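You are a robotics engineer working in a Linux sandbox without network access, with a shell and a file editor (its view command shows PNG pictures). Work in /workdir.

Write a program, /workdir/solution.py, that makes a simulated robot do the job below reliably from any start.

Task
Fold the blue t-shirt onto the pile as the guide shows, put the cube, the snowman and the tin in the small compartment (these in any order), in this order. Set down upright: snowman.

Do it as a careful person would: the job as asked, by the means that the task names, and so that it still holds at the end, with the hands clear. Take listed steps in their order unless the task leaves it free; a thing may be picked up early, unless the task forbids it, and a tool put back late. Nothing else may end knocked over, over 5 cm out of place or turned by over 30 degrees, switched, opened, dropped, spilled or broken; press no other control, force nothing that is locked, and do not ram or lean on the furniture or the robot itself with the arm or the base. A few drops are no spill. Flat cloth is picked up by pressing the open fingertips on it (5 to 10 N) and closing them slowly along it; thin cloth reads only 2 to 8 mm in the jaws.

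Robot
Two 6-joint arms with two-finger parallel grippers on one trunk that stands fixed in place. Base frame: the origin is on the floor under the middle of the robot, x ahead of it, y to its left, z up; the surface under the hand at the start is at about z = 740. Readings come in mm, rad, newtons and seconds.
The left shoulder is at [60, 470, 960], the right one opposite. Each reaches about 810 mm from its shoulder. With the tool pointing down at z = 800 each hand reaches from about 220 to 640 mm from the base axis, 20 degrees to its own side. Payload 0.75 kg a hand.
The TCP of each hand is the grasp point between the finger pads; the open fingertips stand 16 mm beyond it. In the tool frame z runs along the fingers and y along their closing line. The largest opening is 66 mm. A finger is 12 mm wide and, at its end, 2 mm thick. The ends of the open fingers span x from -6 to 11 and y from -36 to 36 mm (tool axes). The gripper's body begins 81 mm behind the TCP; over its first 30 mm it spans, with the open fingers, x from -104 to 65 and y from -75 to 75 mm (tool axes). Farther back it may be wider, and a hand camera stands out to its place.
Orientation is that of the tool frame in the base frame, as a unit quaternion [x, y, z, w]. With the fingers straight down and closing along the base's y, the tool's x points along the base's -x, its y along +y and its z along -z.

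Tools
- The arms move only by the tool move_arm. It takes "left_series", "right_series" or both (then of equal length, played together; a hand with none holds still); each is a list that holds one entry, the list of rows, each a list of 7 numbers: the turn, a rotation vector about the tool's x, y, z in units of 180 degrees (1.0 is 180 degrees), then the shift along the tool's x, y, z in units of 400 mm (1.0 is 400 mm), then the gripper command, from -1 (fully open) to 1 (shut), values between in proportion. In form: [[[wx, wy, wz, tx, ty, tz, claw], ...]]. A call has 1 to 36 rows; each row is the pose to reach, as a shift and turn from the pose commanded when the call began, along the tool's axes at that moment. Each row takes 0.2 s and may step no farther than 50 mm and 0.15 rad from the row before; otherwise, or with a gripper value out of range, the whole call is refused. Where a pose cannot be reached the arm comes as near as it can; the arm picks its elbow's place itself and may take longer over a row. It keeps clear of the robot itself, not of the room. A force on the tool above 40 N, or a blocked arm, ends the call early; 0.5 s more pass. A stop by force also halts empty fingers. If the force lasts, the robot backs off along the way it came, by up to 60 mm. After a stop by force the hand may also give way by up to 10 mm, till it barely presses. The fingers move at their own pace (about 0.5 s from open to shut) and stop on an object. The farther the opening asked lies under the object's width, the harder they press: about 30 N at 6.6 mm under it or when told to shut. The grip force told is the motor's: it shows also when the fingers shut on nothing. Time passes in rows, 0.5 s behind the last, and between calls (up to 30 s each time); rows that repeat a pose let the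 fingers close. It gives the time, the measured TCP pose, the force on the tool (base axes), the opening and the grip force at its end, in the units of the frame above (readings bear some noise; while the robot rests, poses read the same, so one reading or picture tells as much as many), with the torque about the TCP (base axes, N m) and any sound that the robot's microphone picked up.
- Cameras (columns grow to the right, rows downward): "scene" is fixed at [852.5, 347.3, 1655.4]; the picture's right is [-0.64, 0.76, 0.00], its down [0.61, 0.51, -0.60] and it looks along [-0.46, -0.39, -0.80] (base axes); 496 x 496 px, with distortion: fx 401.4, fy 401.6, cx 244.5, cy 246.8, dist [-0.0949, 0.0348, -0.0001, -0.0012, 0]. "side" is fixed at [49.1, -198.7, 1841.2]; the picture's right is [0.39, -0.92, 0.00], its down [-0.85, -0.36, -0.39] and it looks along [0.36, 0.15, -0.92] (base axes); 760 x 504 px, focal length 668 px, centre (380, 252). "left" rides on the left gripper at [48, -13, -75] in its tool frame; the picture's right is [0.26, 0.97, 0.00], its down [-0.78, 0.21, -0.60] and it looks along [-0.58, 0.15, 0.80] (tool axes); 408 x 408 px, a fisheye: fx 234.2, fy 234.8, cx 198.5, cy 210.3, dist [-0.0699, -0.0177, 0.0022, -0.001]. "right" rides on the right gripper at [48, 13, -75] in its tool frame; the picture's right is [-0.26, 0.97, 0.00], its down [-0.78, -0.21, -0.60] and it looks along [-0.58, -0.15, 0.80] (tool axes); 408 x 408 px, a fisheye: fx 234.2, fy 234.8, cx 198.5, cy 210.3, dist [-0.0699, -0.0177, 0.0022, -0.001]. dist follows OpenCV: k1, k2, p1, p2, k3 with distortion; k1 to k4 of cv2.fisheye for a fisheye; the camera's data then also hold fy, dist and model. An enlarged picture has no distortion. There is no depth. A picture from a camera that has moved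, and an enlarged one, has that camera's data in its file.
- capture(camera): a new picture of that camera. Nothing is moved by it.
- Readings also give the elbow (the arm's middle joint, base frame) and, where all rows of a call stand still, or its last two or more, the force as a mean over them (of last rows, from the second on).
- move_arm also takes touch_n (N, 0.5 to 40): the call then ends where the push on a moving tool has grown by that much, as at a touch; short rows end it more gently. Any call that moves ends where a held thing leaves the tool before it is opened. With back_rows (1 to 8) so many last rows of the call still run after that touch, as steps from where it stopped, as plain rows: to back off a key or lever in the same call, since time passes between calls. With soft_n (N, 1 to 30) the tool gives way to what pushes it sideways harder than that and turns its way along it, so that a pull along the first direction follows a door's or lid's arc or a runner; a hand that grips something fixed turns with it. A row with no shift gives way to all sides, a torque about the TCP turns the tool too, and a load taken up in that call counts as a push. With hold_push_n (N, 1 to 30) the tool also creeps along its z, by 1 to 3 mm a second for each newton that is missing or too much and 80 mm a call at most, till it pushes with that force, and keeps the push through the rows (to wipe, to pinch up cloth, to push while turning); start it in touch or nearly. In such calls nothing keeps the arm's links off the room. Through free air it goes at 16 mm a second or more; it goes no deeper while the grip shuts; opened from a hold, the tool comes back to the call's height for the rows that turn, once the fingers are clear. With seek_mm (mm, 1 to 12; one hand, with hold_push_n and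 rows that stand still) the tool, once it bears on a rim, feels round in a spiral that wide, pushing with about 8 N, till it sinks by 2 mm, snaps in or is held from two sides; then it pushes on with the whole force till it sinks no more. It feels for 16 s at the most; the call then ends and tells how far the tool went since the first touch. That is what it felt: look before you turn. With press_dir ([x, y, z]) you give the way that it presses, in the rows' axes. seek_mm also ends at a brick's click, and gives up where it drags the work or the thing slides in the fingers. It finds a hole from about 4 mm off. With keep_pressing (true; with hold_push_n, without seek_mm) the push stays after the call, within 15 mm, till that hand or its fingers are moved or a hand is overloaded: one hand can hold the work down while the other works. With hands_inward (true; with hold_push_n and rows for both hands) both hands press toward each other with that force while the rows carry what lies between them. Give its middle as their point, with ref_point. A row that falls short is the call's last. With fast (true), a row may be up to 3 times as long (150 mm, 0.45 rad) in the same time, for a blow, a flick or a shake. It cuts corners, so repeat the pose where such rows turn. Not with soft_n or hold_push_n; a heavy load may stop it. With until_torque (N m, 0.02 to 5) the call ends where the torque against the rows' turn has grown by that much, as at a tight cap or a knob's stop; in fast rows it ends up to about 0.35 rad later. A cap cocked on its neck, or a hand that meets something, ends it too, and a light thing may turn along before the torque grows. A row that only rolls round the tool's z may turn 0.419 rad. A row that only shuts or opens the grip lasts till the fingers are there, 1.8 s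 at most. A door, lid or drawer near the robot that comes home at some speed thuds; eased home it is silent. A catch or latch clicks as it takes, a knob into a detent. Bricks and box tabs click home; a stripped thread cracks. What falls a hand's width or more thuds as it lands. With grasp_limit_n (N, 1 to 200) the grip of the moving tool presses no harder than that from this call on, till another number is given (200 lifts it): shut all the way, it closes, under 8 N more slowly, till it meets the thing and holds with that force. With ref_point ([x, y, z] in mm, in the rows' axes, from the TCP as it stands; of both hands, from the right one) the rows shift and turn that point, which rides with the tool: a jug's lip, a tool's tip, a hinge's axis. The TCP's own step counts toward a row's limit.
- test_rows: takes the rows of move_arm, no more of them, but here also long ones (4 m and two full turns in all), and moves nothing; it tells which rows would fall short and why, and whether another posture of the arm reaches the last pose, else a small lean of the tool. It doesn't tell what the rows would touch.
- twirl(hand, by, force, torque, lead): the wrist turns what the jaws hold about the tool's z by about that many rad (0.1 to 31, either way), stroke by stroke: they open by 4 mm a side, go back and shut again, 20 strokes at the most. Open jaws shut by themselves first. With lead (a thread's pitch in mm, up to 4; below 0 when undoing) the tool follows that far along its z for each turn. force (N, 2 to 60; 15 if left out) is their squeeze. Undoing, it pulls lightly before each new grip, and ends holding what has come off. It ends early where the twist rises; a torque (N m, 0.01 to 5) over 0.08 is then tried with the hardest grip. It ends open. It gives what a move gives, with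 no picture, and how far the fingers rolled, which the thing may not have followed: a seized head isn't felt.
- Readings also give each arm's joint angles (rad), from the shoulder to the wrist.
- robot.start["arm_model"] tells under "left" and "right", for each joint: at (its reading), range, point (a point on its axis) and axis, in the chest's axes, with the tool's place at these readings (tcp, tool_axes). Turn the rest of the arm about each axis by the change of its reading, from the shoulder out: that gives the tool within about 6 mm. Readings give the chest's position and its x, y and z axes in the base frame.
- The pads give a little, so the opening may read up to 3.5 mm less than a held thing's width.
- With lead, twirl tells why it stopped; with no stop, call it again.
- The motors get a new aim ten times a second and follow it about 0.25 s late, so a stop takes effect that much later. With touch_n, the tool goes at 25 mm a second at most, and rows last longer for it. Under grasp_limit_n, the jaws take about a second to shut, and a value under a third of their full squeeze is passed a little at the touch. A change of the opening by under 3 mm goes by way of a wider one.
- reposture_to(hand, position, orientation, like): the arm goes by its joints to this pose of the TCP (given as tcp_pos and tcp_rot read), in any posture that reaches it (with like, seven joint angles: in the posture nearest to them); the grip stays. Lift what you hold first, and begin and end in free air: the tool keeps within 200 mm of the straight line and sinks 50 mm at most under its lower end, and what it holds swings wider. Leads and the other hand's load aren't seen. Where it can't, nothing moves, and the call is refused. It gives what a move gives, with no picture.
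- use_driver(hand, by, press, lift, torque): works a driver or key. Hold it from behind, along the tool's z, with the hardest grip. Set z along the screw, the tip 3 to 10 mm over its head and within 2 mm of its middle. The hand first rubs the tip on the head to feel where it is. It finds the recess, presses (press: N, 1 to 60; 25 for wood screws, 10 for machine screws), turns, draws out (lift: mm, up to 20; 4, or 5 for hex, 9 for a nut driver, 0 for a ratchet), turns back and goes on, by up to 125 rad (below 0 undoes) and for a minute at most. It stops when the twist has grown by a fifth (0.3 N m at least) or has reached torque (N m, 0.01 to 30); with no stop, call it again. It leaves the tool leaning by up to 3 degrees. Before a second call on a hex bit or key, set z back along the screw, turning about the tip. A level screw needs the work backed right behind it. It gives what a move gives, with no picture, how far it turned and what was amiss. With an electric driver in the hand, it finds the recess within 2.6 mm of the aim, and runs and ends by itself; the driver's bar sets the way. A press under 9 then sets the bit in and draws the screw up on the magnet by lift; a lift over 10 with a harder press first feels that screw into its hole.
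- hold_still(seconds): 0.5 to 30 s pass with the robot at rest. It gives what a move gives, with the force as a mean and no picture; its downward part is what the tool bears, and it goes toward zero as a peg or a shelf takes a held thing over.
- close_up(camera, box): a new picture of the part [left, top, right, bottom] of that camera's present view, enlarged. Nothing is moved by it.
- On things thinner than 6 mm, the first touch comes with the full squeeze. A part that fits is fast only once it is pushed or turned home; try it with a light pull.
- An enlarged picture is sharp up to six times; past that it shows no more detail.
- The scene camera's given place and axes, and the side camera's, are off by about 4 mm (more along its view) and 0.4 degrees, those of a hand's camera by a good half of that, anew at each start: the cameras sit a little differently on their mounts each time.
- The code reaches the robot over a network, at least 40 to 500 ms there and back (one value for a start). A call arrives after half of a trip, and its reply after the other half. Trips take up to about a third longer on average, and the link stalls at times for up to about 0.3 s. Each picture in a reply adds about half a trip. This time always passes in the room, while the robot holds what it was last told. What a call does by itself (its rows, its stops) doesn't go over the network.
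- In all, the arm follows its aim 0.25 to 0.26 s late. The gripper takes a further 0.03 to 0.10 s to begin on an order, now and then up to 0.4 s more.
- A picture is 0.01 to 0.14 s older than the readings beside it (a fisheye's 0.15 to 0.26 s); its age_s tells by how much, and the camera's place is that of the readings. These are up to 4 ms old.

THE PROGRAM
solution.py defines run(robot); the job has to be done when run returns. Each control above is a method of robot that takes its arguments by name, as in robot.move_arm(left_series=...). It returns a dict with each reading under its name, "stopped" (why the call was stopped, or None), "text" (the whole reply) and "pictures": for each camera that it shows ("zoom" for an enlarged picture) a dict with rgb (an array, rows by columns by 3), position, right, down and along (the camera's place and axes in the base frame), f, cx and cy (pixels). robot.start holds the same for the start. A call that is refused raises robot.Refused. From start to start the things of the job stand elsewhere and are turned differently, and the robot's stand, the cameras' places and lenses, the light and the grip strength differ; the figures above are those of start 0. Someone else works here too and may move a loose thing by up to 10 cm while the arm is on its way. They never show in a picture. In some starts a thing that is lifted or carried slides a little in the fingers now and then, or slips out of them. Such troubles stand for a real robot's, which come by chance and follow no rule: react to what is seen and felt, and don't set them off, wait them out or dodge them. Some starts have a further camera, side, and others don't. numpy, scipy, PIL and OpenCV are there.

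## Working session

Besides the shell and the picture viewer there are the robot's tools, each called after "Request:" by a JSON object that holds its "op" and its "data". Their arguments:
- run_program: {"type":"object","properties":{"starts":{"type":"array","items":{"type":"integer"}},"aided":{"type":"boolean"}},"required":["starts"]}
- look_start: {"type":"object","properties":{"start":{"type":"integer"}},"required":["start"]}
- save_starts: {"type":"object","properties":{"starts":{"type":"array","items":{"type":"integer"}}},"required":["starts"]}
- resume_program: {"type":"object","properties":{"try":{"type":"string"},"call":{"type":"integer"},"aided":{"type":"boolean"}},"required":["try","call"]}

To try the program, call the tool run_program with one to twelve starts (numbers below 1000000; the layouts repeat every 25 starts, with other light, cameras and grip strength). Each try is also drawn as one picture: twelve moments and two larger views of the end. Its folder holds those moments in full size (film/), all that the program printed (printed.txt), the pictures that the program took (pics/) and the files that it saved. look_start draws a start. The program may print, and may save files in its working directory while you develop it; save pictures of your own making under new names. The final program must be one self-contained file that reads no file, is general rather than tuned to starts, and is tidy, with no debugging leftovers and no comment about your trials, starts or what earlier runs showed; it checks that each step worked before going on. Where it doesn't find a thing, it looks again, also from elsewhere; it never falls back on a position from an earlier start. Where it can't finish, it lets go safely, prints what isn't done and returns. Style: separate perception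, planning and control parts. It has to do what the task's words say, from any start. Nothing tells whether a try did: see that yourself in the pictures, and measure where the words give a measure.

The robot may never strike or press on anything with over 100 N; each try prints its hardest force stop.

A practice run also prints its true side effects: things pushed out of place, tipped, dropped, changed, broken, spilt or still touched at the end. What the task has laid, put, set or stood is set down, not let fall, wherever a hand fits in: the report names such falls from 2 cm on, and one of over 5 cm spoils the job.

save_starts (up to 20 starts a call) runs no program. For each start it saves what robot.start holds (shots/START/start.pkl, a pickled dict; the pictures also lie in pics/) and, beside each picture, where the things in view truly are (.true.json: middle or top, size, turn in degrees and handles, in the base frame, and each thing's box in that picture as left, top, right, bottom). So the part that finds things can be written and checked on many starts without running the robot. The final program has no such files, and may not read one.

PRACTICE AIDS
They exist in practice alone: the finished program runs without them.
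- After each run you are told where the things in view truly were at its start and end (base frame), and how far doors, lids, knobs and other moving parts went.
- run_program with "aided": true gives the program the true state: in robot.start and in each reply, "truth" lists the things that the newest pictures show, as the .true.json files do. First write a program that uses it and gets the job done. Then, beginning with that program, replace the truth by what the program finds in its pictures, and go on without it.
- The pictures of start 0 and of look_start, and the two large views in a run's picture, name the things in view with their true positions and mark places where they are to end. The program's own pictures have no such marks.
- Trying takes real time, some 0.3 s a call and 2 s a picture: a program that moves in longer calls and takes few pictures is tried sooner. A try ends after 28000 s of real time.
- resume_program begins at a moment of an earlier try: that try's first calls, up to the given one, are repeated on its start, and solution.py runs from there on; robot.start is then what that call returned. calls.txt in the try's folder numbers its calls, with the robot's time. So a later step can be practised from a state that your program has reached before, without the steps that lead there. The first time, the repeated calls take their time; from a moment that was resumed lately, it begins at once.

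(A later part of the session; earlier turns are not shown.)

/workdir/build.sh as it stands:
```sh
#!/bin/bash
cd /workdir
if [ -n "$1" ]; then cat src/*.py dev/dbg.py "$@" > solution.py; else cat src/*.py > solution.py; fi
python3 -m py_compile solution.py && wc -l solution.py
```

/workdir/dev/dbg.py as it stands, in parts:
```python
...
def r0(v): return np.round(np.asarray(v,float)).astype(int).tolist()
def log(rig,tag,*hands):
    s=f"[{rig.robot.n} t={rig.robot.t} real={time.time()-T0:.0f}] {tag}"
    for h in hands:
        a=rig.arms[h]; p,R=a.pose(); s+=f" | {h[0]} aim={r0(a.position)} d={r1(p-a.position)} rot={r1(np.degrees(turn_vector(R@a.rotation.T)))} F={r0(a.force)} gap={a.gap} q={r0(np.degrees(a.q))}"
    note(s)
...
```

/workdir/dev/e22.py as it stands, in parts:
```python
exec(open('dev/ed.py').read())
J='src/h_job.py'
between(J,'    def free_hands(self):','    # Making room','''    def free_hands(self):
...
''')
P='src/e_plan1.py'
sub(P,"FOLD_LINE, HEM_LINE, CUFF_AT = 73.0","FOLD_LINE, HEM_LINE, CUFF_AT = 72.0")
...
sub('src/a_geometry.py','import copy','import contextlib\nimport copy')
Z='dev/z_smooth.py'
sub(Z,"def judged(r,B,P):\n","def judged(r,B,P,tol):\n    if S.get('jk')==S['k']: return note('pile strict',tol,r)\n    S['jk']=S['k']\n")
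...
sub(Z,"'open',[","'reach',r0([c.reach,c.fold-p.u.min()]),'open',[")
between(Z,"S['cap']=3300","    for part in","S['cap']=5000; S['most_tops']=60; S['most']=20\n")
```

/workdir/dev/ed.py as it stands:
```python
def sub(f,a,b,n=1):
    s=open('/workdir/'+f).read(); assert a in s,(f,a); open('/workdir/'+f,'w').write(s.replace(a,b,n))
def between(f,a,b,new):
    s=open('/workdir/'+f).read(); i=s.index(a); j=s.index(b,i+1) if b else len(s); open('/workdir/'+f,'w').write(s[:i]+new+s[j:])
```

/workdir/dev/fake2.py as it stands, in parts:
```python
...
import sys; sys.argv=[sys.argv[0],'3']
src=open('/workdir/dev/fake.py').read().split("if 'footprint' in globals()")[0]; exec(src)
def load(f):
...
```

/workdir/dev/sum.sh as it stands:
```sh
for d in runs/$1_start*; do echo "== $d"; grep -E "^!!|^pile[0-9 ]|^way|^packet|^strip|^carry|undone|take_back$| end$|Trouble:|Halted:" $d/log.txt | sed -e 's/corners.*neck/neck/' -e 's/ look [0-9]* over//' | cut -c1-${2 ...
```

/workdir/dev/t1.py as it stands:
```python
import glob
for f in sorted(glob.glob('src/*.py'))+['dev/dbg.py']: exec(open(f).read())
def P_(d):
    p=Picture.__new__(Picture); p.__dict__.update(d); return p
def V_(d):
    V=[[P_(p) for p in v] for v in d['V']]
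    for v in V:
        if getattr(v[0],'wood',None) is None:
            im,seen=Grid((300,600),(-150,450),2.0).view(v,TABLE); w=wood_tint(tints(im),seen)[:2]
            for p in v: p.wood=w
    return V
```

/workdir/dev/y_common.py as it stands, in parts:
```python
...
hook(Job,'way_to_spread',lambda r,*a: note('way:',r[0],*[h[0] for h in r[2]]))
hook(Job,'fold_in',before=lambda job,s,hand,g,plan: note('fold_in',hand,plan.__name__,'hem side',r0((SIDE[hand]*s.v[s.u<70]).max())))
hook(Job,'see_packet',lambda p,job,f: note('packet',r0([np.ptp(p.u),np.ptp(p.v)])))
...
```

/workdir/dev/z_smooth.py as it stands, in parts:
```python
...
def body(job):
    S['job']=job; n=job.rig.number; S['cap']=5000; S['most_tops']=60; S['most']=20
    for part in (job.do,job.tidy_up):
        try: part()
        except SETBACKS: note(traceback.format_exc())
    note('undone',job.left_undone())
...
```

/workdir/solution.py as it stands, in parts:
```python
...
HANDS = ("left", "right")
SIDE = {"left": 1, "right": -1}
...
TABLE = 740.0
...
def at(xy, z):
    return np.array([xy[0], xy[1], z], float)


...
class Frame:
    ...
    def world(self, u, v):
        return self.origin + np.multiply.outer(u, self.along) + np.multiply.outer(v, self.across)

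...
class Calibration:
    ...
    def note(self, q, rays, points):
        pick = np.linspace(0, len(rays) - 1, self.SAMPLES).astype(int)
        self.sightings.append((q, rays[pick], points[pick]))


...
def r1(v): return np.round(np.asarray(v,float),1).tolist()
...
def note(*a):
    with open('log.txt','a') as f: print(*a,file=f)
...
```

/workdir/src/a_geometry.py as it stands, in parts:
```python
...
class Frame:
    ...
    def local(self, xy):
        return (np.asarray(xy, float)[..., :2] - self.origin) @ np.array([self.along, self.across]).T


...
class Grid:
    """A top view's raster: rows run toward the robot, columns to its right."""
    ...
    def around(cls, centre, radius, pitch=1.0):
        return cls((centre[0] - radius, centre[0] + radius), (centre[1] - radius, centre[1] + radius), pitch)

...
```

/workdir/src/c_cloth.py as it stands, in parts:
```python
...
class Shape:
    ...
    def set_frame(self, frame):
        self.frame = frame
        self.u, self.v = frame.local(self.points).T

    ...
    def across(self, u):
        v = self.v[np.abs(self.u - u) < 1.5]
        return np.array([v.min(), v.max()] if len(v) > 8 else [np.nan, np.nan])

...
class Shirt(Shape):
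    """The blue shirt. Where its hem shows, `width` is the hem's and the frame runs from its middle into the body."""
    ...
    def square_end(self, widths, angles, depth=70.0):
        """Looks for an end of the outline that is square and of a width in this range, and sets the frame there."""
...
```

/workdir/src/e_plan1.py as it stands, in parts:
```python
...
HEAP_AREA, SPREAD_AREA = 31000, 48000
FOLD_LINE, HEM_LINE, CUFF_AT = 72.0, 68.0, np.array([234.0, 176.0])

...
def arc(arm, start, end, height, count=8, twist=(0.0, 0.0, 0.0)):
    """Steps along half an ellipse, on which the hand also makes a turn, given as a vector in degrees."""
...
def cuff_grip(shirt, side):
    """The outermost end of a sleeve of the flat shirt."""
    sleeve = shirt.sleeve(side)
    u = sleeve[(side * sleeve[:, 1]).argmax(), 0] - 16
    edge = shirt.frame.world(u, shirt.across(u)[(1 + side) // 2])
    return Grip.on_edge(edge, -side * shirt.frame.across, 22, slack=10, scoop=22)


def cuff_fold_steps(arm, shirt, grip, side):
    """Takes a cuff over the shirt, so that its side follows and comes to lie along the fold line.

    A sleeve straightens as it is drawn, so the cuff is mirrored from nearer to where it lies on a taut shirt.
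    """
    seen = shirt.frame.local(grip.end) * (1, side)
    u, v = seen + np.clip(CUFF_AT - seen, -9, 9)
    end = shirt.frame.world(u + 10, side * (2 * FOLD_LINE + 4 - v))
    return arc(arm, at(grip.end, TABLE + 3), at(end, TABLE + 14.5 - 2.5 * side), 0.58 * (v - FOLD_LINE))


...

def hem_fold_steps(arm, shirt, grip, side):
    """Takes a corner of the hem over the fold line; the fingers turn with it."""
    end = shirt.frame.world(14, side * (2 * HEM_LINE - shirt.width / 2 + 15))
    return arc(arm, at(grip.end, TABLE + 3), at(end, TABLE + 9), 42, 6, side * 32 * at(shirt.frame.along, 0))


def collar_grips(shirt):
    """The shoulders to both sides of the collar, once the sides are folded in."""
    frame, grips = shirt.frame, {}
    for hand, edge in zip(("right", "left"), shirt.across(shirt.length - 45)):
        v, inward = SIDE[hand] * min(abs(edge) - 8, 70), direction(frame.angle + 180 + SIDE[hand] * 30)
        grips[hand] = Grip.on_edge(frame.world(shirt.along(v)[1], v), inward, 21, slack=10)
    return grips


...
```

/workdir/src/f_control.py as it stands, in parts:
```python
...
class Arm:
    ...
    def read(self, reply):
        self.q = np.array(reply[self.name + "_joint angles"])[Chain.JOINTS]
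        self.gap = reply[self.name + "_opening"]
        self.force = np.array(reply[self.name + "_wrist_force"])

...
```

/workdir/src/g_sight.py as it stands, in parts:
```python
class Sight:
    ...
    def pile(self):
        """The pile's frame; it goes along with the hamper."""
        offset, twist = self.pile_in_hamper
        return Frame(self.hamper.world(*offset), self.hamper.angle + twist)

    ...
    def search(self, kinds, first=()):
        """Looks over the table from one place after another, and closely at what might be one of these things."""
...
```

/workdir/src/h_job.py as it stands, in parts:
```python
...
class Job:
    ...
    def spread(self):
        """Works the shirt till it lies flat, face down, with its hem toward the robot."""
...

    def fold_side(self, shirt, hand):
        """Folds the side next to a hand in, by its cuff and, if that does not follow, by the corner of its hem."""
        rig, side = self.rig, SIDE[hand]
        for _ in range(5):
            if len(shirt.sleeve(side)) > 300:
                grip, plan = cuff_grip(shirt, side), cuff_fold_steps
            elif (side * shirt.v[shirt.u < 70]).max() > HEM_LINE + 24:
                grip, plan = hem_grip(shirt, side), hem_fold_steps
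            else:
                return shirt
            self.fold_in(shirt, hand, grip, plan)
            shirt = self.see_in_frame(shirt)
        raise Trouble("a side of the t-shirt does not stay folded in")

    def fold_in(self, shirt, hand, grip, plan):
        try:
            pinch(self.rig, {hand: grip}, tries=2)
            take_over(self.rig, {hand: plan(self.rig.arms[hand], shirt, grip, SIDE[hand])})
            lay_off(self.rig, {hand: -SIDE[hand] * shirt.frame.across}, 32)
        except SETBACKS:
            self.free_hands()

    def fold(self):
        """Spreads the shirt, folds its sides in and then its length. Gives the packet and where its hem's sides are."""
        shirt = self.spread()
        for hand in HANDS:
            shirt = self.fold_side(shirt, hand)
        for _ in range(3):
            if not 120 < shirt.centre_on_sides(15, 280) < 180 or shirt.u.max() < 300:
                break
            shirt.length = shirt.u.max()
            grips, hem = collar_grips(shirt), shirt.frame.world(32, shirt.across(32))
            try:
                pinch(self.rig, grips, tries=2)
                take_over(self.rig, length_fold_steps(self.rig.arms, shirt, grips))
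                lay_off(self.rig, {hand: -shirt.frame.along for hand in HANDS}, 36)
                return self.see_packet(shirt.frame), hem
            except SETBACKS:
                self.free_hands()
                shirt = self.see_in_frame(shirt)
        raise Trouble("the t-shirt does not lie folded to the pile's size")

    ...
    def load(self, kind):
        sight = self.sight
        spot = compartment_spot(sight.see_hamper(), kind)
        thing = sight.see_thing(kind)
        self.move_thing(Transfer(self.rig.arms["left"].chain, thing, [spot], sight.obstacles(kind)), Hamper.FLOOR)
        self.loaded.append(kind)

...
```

```bash
cd /workdir; cat > dev/v33.py <<'EOF'
exec(open('dev/t1.py').read())
import sys
def shirt(d,k):
    L=pickle.load(open(f'{d}/look{k:03d}.pkl','rb')); return Shirt(Grid.around(L['look'][0],290),V_(L)),L
rows=[]
for run in sys.argv[1:]:
  for d in sorted(glob.glob(f'runs/{run}_start*')):
    lines=open(d+'/log.txt').read().split('\n'); last=None; flat=None
    for i,l in enumerate(lines):
        m=re.search(r'top\d+ look(\d+)',l)
        if m: last=int(m[1])
        if l.startswith('fold_in left cuff') and lines[i-1].startswith('hem'):
            s,_=shirt(d,last); s.square_end((222,278),range(360)); flat=s
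            cu={side:r0(s.frame.local(cuff_grip(s,side).end)*(1,side)) for side in (1,-1)}
            out=f"{d[5:]} w={s.width:.0f} cuffs {cu[1]} {cu[-1]}"
        if l.startswith('fold_in') and flat is not None:
            nxt=next((re.search(r'top\d+ look(\d+)',x) for x in lines[i+1:i+9] if re.search(r'top\d+ look(\d+)',x)),None)
            if nxt is None: continue
            s,_=shirt(d,int(nxt[1])); s.set_frame(flat.frame)
            E=np.nan_to_num(np.array([s.across(u) for u in (30,110,190,270)]))
            gap=re.findall(r'gap=([\d.]+)',lines[i+1])
            out+=f"\n   {l[8:19]} gap{gap} L{r0(E[:,1])} R{r0(E[:,0])}"
        if l.startswith('packet') and flat is not None: print(out,l); flat=None
EOF
python3 dev/v33.py 020 022
```

```text
020_start104 w=248 cuffs [213, 163] [222, 174]
   left cuff_f gap['1.9'] L[89, 80, 71, 76] R[-122, -125, -172, -182]
   right cuff_ gap['1.9'] L[88, 82, 72, 79] R[-72, -71, -70, -76] packet [179, 191]
020_start115 w=256 cuffs [233, 179] [241, 177]
   left cuff_f gap['1.8'] L[62, 64, 65, 66] R[-125, -128, -129, -192]
   right cuff_ gap['1.8'] L[63, 65, 67, 67] R[-63, -65, -67, -68] packet [175, 154]
020_start117 w=257 cuffs [229, 182] [237, 171]
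   left cuff_f gap[] L[55, 58, 58, 62] R[-127, -128, -128, -184]
   right cuff_ gap['2.6'] L[60, 66, 68, 67] R[-78, -70, -60, -54] packet [169, 151]
020_start119 w=255 cuffs [238, 174] [241, 179]
   left cuff_f gap['1.8'] L[75, 70, 70, 73] R[-128, -128, -129, -193]
   right cuff_ gap['1.9'] L[75, 69, 70, 73] R[-62, -63, -63, -66] packet [170, 160]
020_start121 w=257 cuffs [236, 176] [233, 178]
   left cuff_f gap[] L[59, 63, 66, 69] R[-124, -127, -165, -184]
   right cuff_ gap[] L[60, 63, 67, 70] R[-62, -62, -63, -70] packet [175, 143]
020_start122 w=258 cuffs [227, 173] [242, 178]
   left cuff_f gap['1.9'] L[72, 71, 73, 78] R[-126, -129, -126, -195]
   right cuff_ gap['1.9'] L[73, 71, 73, 79] R[-74, -72, -73, -75] packet [176, 187]
020_start124 w=251 cuffs [218, 170] [234, 169]
   left cuff_f gap['1.7'] L[85, 81, 74, 78] R[-123, -125, -128, -185]
   right cuff_ gap['2.0'] L[85, 82, 75, 79] R[-74, -76, -76, -81] packet [169, 177]
022_start125 w=254 cuffs [231, 176] [239, 172]
   left cuff_f gap['1.7'] L[71, 67, 67, 72] R[-127, -130, -129, -190]
   right cuff_ gap['1.8'] L[72, 68, 69, 73] R[-82, -80, -76, -75] packet [176, 186]
022_start126 w=252 cuffs [232, 175] [234, 172]
   left cuff_f gap['1.6'] L[71, 71, 72, 76] R[-127, -127, -127, -174]
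   right cuff_ gap['1.6'] L[74, 73, 75, 78] R[-73, -72, -71, -77] packet [183, 165]
022_start129 w=257 cuffs [233, 174] [238, 178]
   left cuff_f gap['1.4'] L[65, 68, 71, 76] R[-129, -128, -129, -187]
   right cuff_ gap['1.6'] L[65, 69, 73, 76] R[-79, -74, -72, -72] packet [182, 188]
022_start132 w=258 cuffs [235, 175] [219, 167]
   left cuff_f gap['1.8'] L[72, 64, 61, 62] R[-127, -128, -130, -182]
   right cuff_ gap['2.4'] L[71, 68, 66, 65] R[-48, -53, -56, -65] packet [177, 155]
022_start132 w=258 cuffs [232, 179] [231, 167]
   left cuff_f gap['1.8'] L[93, 72, 64, 66] R[-124, -128, -129, -187]
   left hem_fo gap['4.2'] L[41, 54, 63, 71] R[-132, -133, -132, -186]
   right cuff_ gap['3.0'] L[42, 55, 66, 74] R[-75, -68, -63, -64] packet [176, 143]
022_start133 w=258 cuffs [222, 183] [227, 174]
   left cuff_f gap['2.0'] L[70, 65, 62, 66] R[-129, -130, -131, -189]
   right cuff_ gap['1.9'] L[70, 67, 66, 69] R[-70, -71, -71, -70] packet [169, 153]
022_start133 w=251 cuffs [222, 176] [226, 173]
   left cuff_f gap['2.0'] L[93, 71, 61, 67] R[-125, -124, -163, -186]
   left hem_fo gap['5.8'] L[48, 59, 65, 72] R[-134, -130, -169, -181]
   right cuff_ gap['2.7'] L[50, 61, 70, 77] R[-101, -76, -72, -73]
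   right hem_f gap['2.7'] L[73, 73, 71, 76] R[-54, -63, -68, -73] packet [168, 159]
022_start134 w=257 cuffs [234, 177] [239, 178]
   left cuff_f gap['1.6'] L[79, 78, 77, 75] R[-128, -129, -128, -191]
   right cuff_ gap['1.6'] L[79, 78, 76, 75] R[-81, -79, -74, -75] packet [179, 183]
022_start134 w=257 cuffs [236, 169] [232, 180]
   left cuff_f gap['1.6'] L[84, 69, 68, 71] R[-128, -129, -167, -182]
   right cuff_ gap['1.9'] L[84, 69, 69, 71] R[-74, -75, -75, -84] packet [186, 189]
022_start137 w=258 cuffs [220, 165] [230, 169]
   left cuff_f gap['2.1'] L[65, 58, 62, 70] R[-129, -128, -129, -182]
   right cuff_ gap['1.5'] L[64, 61, 67, 72] R[-80, -77, -75, -78] packet [171, 162]
022_start138 w=256 cuffs [224, 178] [244, 174]
   left cuff_f gap['2.4'] L[50, 57, 59, 67] R[-128, -128, -129, -199]
   right cuff_ gap['1.8'] L[52, 58, 62, 71] R[-80, -77, -71, -67] packet [176, 167]
022_start139 w=254 cuffs [236, 182] [234, 174]
   left cuff_f gap['1.9'] L[83, 78, 76, 76] R[-127, -129, -128, -187]
   right cuff_ gap['3.0'] L[82, 79, 77, 79] R[-73, -70, -69, -68] packet [170, 168]
022_start145 w=248 cuffs [236, 176] [239, 175]
   left cuff_f gap['1.6'] L[69, 71, 71, 74] R[-126, -125, -130, -191]
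   right cuff_ gap['1.6'] L[69, 73, 76, 77] R[-79, -71, -69, -72] packet [178, 176]
022_start148 w=256 cuffs [245, 178] [230, 170]
   left cuff_f gap['2.4'] L[74, 69, 68, 68] R[-129, -128, -128, -195]
   right cuff_ gap['4.1'] L[72, 69, 68, 68] R[-73, -72, -71, -72] packet [181, 186]
```

```bash
cd /workdir; for d in runs/020_start* runs/022_start*; do grep -E "^pile[0-9]" $d/log.txt | sed "s|^|${d:5} |" | sed -e 's/look [0-9]* //' | cut -c1-250; done; cat dev/sheet.py; ls runs/022_start145 | grep jpg | tr '\n' ' '
```

```text
020_start104 pile0 over [11, 13, -19, 12] angle 0 fill 0.89 [] top 827.0 corners [[88, -74], [77, 101], [-79, 93], [-52, -75]] neck [98, 26]
020_start115 pile0 over [-12, 2, 5, -7] angle -5 fill 0.85 [] top 815.0 corners [[85, 60], [-67, 78], [-79, -65], [80, -76]] neck [86, -12]
020_start119 pile0 over [-20, 0, 4, 0] angle 1 fill 0.87 ["it falls short of the pile's edge"] top 816.0 corners [[86, -70], [84, 72], [-59, 75], [-51, -76]] neck [86, 0]
020_start121 pile0 over [-9, 0, -2, -11] angle -2 fill 0.86 [] top 819.0 corners [[80, 56], [-72, 65], [-79, -75], [78, -70]] neck [79, -6]
020_start122 pile0 over [-12, 11, -5, 9] angle 3 fill 0.89 [] top 815.0 corners [[86, -77], [75, 92], [-79, 81], [-61, -82]] neck [74, 12]
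020_start124 pile0 over [-13, -1, -4, 15] angle -3 fill 0.9 [] top 817.0 corners [[78, 85], [-70, 92], [-74, -74], [75, -79]] neck [85, 0]
022_start125 pile0 over [-5, 8, -4, -1] angle 1 fill 0.86 [] top 814.0 corners [[84, -77], [68, 74], [-86, 74], [-77, -91]] neck [83, -9]
022_start129 pile0 over [0, 12, -5, 3] angle -5 fill 0.85 [] top 814.0 corners [[74, 85], [-64, 86], [-88, -75], [78, -82]] neck [82, -7]
022_start132 pile0 over [3, 5, -6, -16] angle -3 fill 0.85 [] top 820.0 corners [[83, 53], [-70, 68], [-93, -65], [69, -71]] neck [78, -14]
022_start132 pile1 over [1, -4, -3, -3] angle -7 fill 0.86 [] top 822.0 corners [[79, 42], [-71, 70], [-92, -60], [55, -87]] neck [71, -22]
022_start133 pile0 over [-1, 24, -10, -15] angle 5 fill 0.72 ["it reaches past the pile's edge", 'it is not square'] top 821.0 corners [[76, -70], [60, 58], [-91, 21], [-87, -91]] neck [58, 0]
022_start133 pile1 over [-5, 8, -9, -17] angle -3 fill 0.86 [] top 816.0 corners [[63, -71], [67, 58], [-86, 64], [-81, -80]] neck [69, -12]
022_start134 pile0 over [6, 15, -6, 9] angle -3 fill 0.85 [] top 814.0 corners [[81, 52], [-75, 84], [-88, -99], [49, -100]] neck [76, -21]
022_start137 pile0 over [0, 7, 3, -5] angle 0 fill 0.92 [] top 815.0 corners [[85, -86], [75, 57], [-79, 67], [-83, -78]] neck [85, -10]
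022_start138 pile0 over [-1, 1, -9, 7] angle 1 fill 0.82 [] top 820.0 corners [[79, -61], [68, 68], [-70, 68], [-88, -73]] neck [66, -9]
022_start139 pile0 over [0, 6, -10, -1] angle -4 fill 0.86 [] top 813.0 corners [[75, 73], [-79, 81], [-88, -73], [54, -84]] neck [72, 5]
022_start145 pile0 over [-10, -11, 6, 22] angle -2 fill 0.83 [] top 814.0 corners [[91, 87], [-60, 102], [-79, -54], [81, -51]] neck [93, 18]
022_start148 pile0 over [-7, 12, 6, 3] angle -5 fill 0.88 [] top 813.0 corners [[90, 72], [-73, 90], [-85, -63], [88, -73]] neck [88, 2]
import sys,cv2,numpy as np,os
# usage: sheet.py run cell starts(,) names(,)  -> tmp/m.png ; double views are cut to their right half
run,cell=sys.argv[1],int(sys.argv[2]); rows=[]
for s in sys.argv[3].split(','):
    row=[]
    for n in sys.argv[4].split(','):
        f=f'runs/{run}_start{s}/{n}.jpg'; im=cv2.imread(f) if os.path.exists(f) else np.zeros((9,9,3),np.uint8)
        if im.shape[1]==2*im.shape[0]: im=im[:,im.shape[0]:]
        k=cell/max(im.shape[:2]); im=cv2.resize(im,None,fx=k,fy=k,interpolation=cv2.INTER_AREA if k<1 else cv2.INTER_CUBIC); c=np.zeros((cell,cell,3),np.uint8); c[:im.shape[0],:im.shape[1]]=im[:cell,:cell]
        for col,w in (((0,0,0),3),((0,255,255),1)): cv2.putText(c,f'{s}:{n}',(4,14),0,0.45,col,w)
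        row.append(c)
    rows.append(np.hstack(row))
per=int(sys.argv[5]) if len(sys.argv)>5 else 1
while len(rows)%per: rows.append(rows[0]*0)
cv2.imwrite(sys.argv[6] if len(sys.argv)>6 else 'tmp/m.png',np.vstack([np.hstack(rows[i:i+per]) for i in range(0,len(rows),per)]))
drag0.jpg drag1.jpg drag2.jpg drag3.jpg drag4.jpg drag5.jpg drag6.jpg drag7.jpg drag8.jpg laid0.jpg pile0.jpg top0.jpg top1.jpg top10.jpg top11.jpg top12.jpg top13.jpg top14.jpg top15.jpg top16.jpg top17.jpg top18.jpg top19.jpg top2.jpg top3.jpg top4.jpg top5.jpg top6.jpg top7.jpg top8.jpg top9.jpg 
```

```bash
cd /workdir; python3 - <<'EOF'
import glob,cv2,numpy as np
fs=sorted(glob.glob('runs/022_start*/pile[0-9].jpg'))+sorted(glob.glob('runs/020_start*/pile[0-9].jpg'))
ims=[]
for f in fs[:24]:
    im=cv2.resize(cv2.imread(f),(300,300)); cv2.putText(im,f[5:].replace('_start',' ').replace('.jpg',''),(3,14),0,0.5,(0,0,255),1); ims.append(im)
while len(ims)%6: ims.append(ims[0]*0)
cv2.imwrite('tmp/m.png',np.vstack([np.hstack(ims[i:i+6]) for i in range(0,len(ims),6)]))
EOF
```

```text
(no output)
```

View /workdir/tmp/m.png

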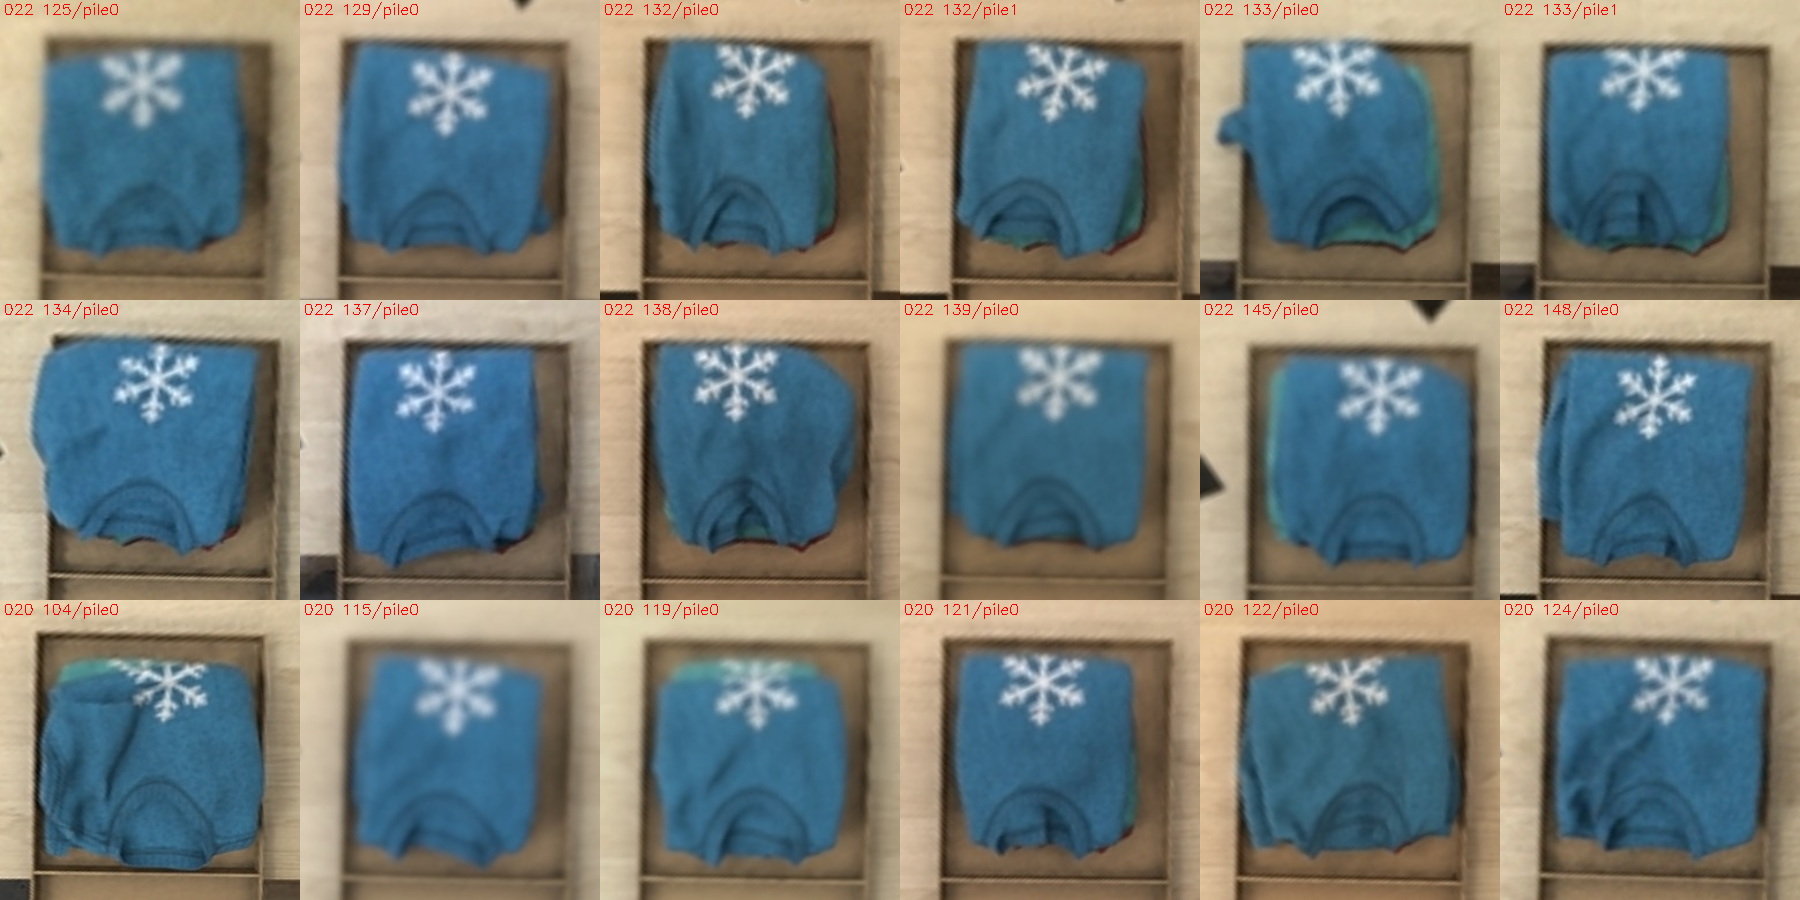

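```bash
cd /workdir; cat > /tmp/e3.py <<'EOF'
import sys; sys.path.insert(0,'/workdir/dev')
from ed import *
f='src/e_plan1.py'
sub(f,'FOLD_LINE, HEM_LINE, CUFF_AT = 72.0, 68.0, np.array([234.0, 176.0])','FOLD_LINE, CUFF_AT = 72.0, np.array([234.0, 176.0])')
sub(f,'def cuff_fold_steps(arm, shirt, grip, side):','def cuff_fold_steps(arm, shirt, grip, side, line):')
sub(f,'side * (2 * FOLD_LINE + 4 - v))','side * (2 * line + 4 - v))')
sub(f,'0.58 * (v - FOLD_LINE))','0.58 * (v - line))')
between(f,'def hem_fold_steps','def collar_grips','''def hem_fold_steps(arm, shirt, grip, side, line):
    """Takes a corner of the hem over the fold line, far enough to stay there; the fingers turn with it."""
    v = side * shirt.frame.local(grip.end)[1]
    end = shirt.frame.world(14, side * min(2 * line - 8 - v, line - 30))
    return arc(arm, at(grip.end, TABLE + 3), at(end, TABLE + 9), 42, 6, side * 32 * at(shirt.frame.along, 0))


def matching_fold_line(shirt, side):
    """With one side folded in: the fold line for the other, which makes up for most of what the first is off."""
    edge = side * np.nanmean([shirt.across(u)[(1 + side) // 2] for u in (30, 110, 190, 270)])
    return FOLD_LINE + np.clip(0.8 * np.nan_to_num(FOLD_LINE - 1.5 - edge), -8, 8)


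''')
f='src/h_job.py'
sub(f,'def fold_side(self, shirt, hand):','def fold_side(self, shirt, hand, line):')
sub(f,'''        rig, side = self.rig, SIDE[hand]
        for _ in range(5):
            if len(shirt.sleeve''','''        side = SIDE[hand]
        for _ in range(5):
            if len(shirt.sleeve''')
sub(f,'.max() > HEM_LINE + 24:','.max() > line + 20:')
sub(f,'self.fold_in(shirt, hand, grip, plan)','self.fold_in(shirt, hand, grip, plan, line)')
sub(f,'def fold_in(self, shirt, hand, grip, plan):','def fold_in(self, shirt, hand, grip, plan, line):')
sub(f,'plan(self.rig.arms[hand], shirt, grip, SIDE[hand])}','plan(self.rig.arms[hand], shirt, grip, SIDE[hand], line)}')
sub(f,'''        shirt = self.spread()
        for hand in HANDS:
            shirt = self.fold_side(shirt, hand)
''','''        shirt = self.fold_side(self.spread(), "left", FOLD_LINE)
        shirt = self.fold_side(shirt, "right", matching_fold_line(shirt, SIDE["left"]))
''')
sub('dev/y_common.py',"lambda job,s,hand,g,plan: note('fold_in',hand,plan.__name__,","lambda job,s,hand,g,plan,line: note('fold_in',hand,plan.__name__,r1(line),")
sub('dev/z_smooth.py',"S['cap']=5000","S['cap']=3300")
EOF
python3 /tmp/e3.py; grep -n HEM_LINE src/*.py; ./build.sh dev/y_common.py dev/z_smooth.py; python3 -m pyflakes solution.py 2>/dev/null | head
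```

```text
2628 solution.py
```

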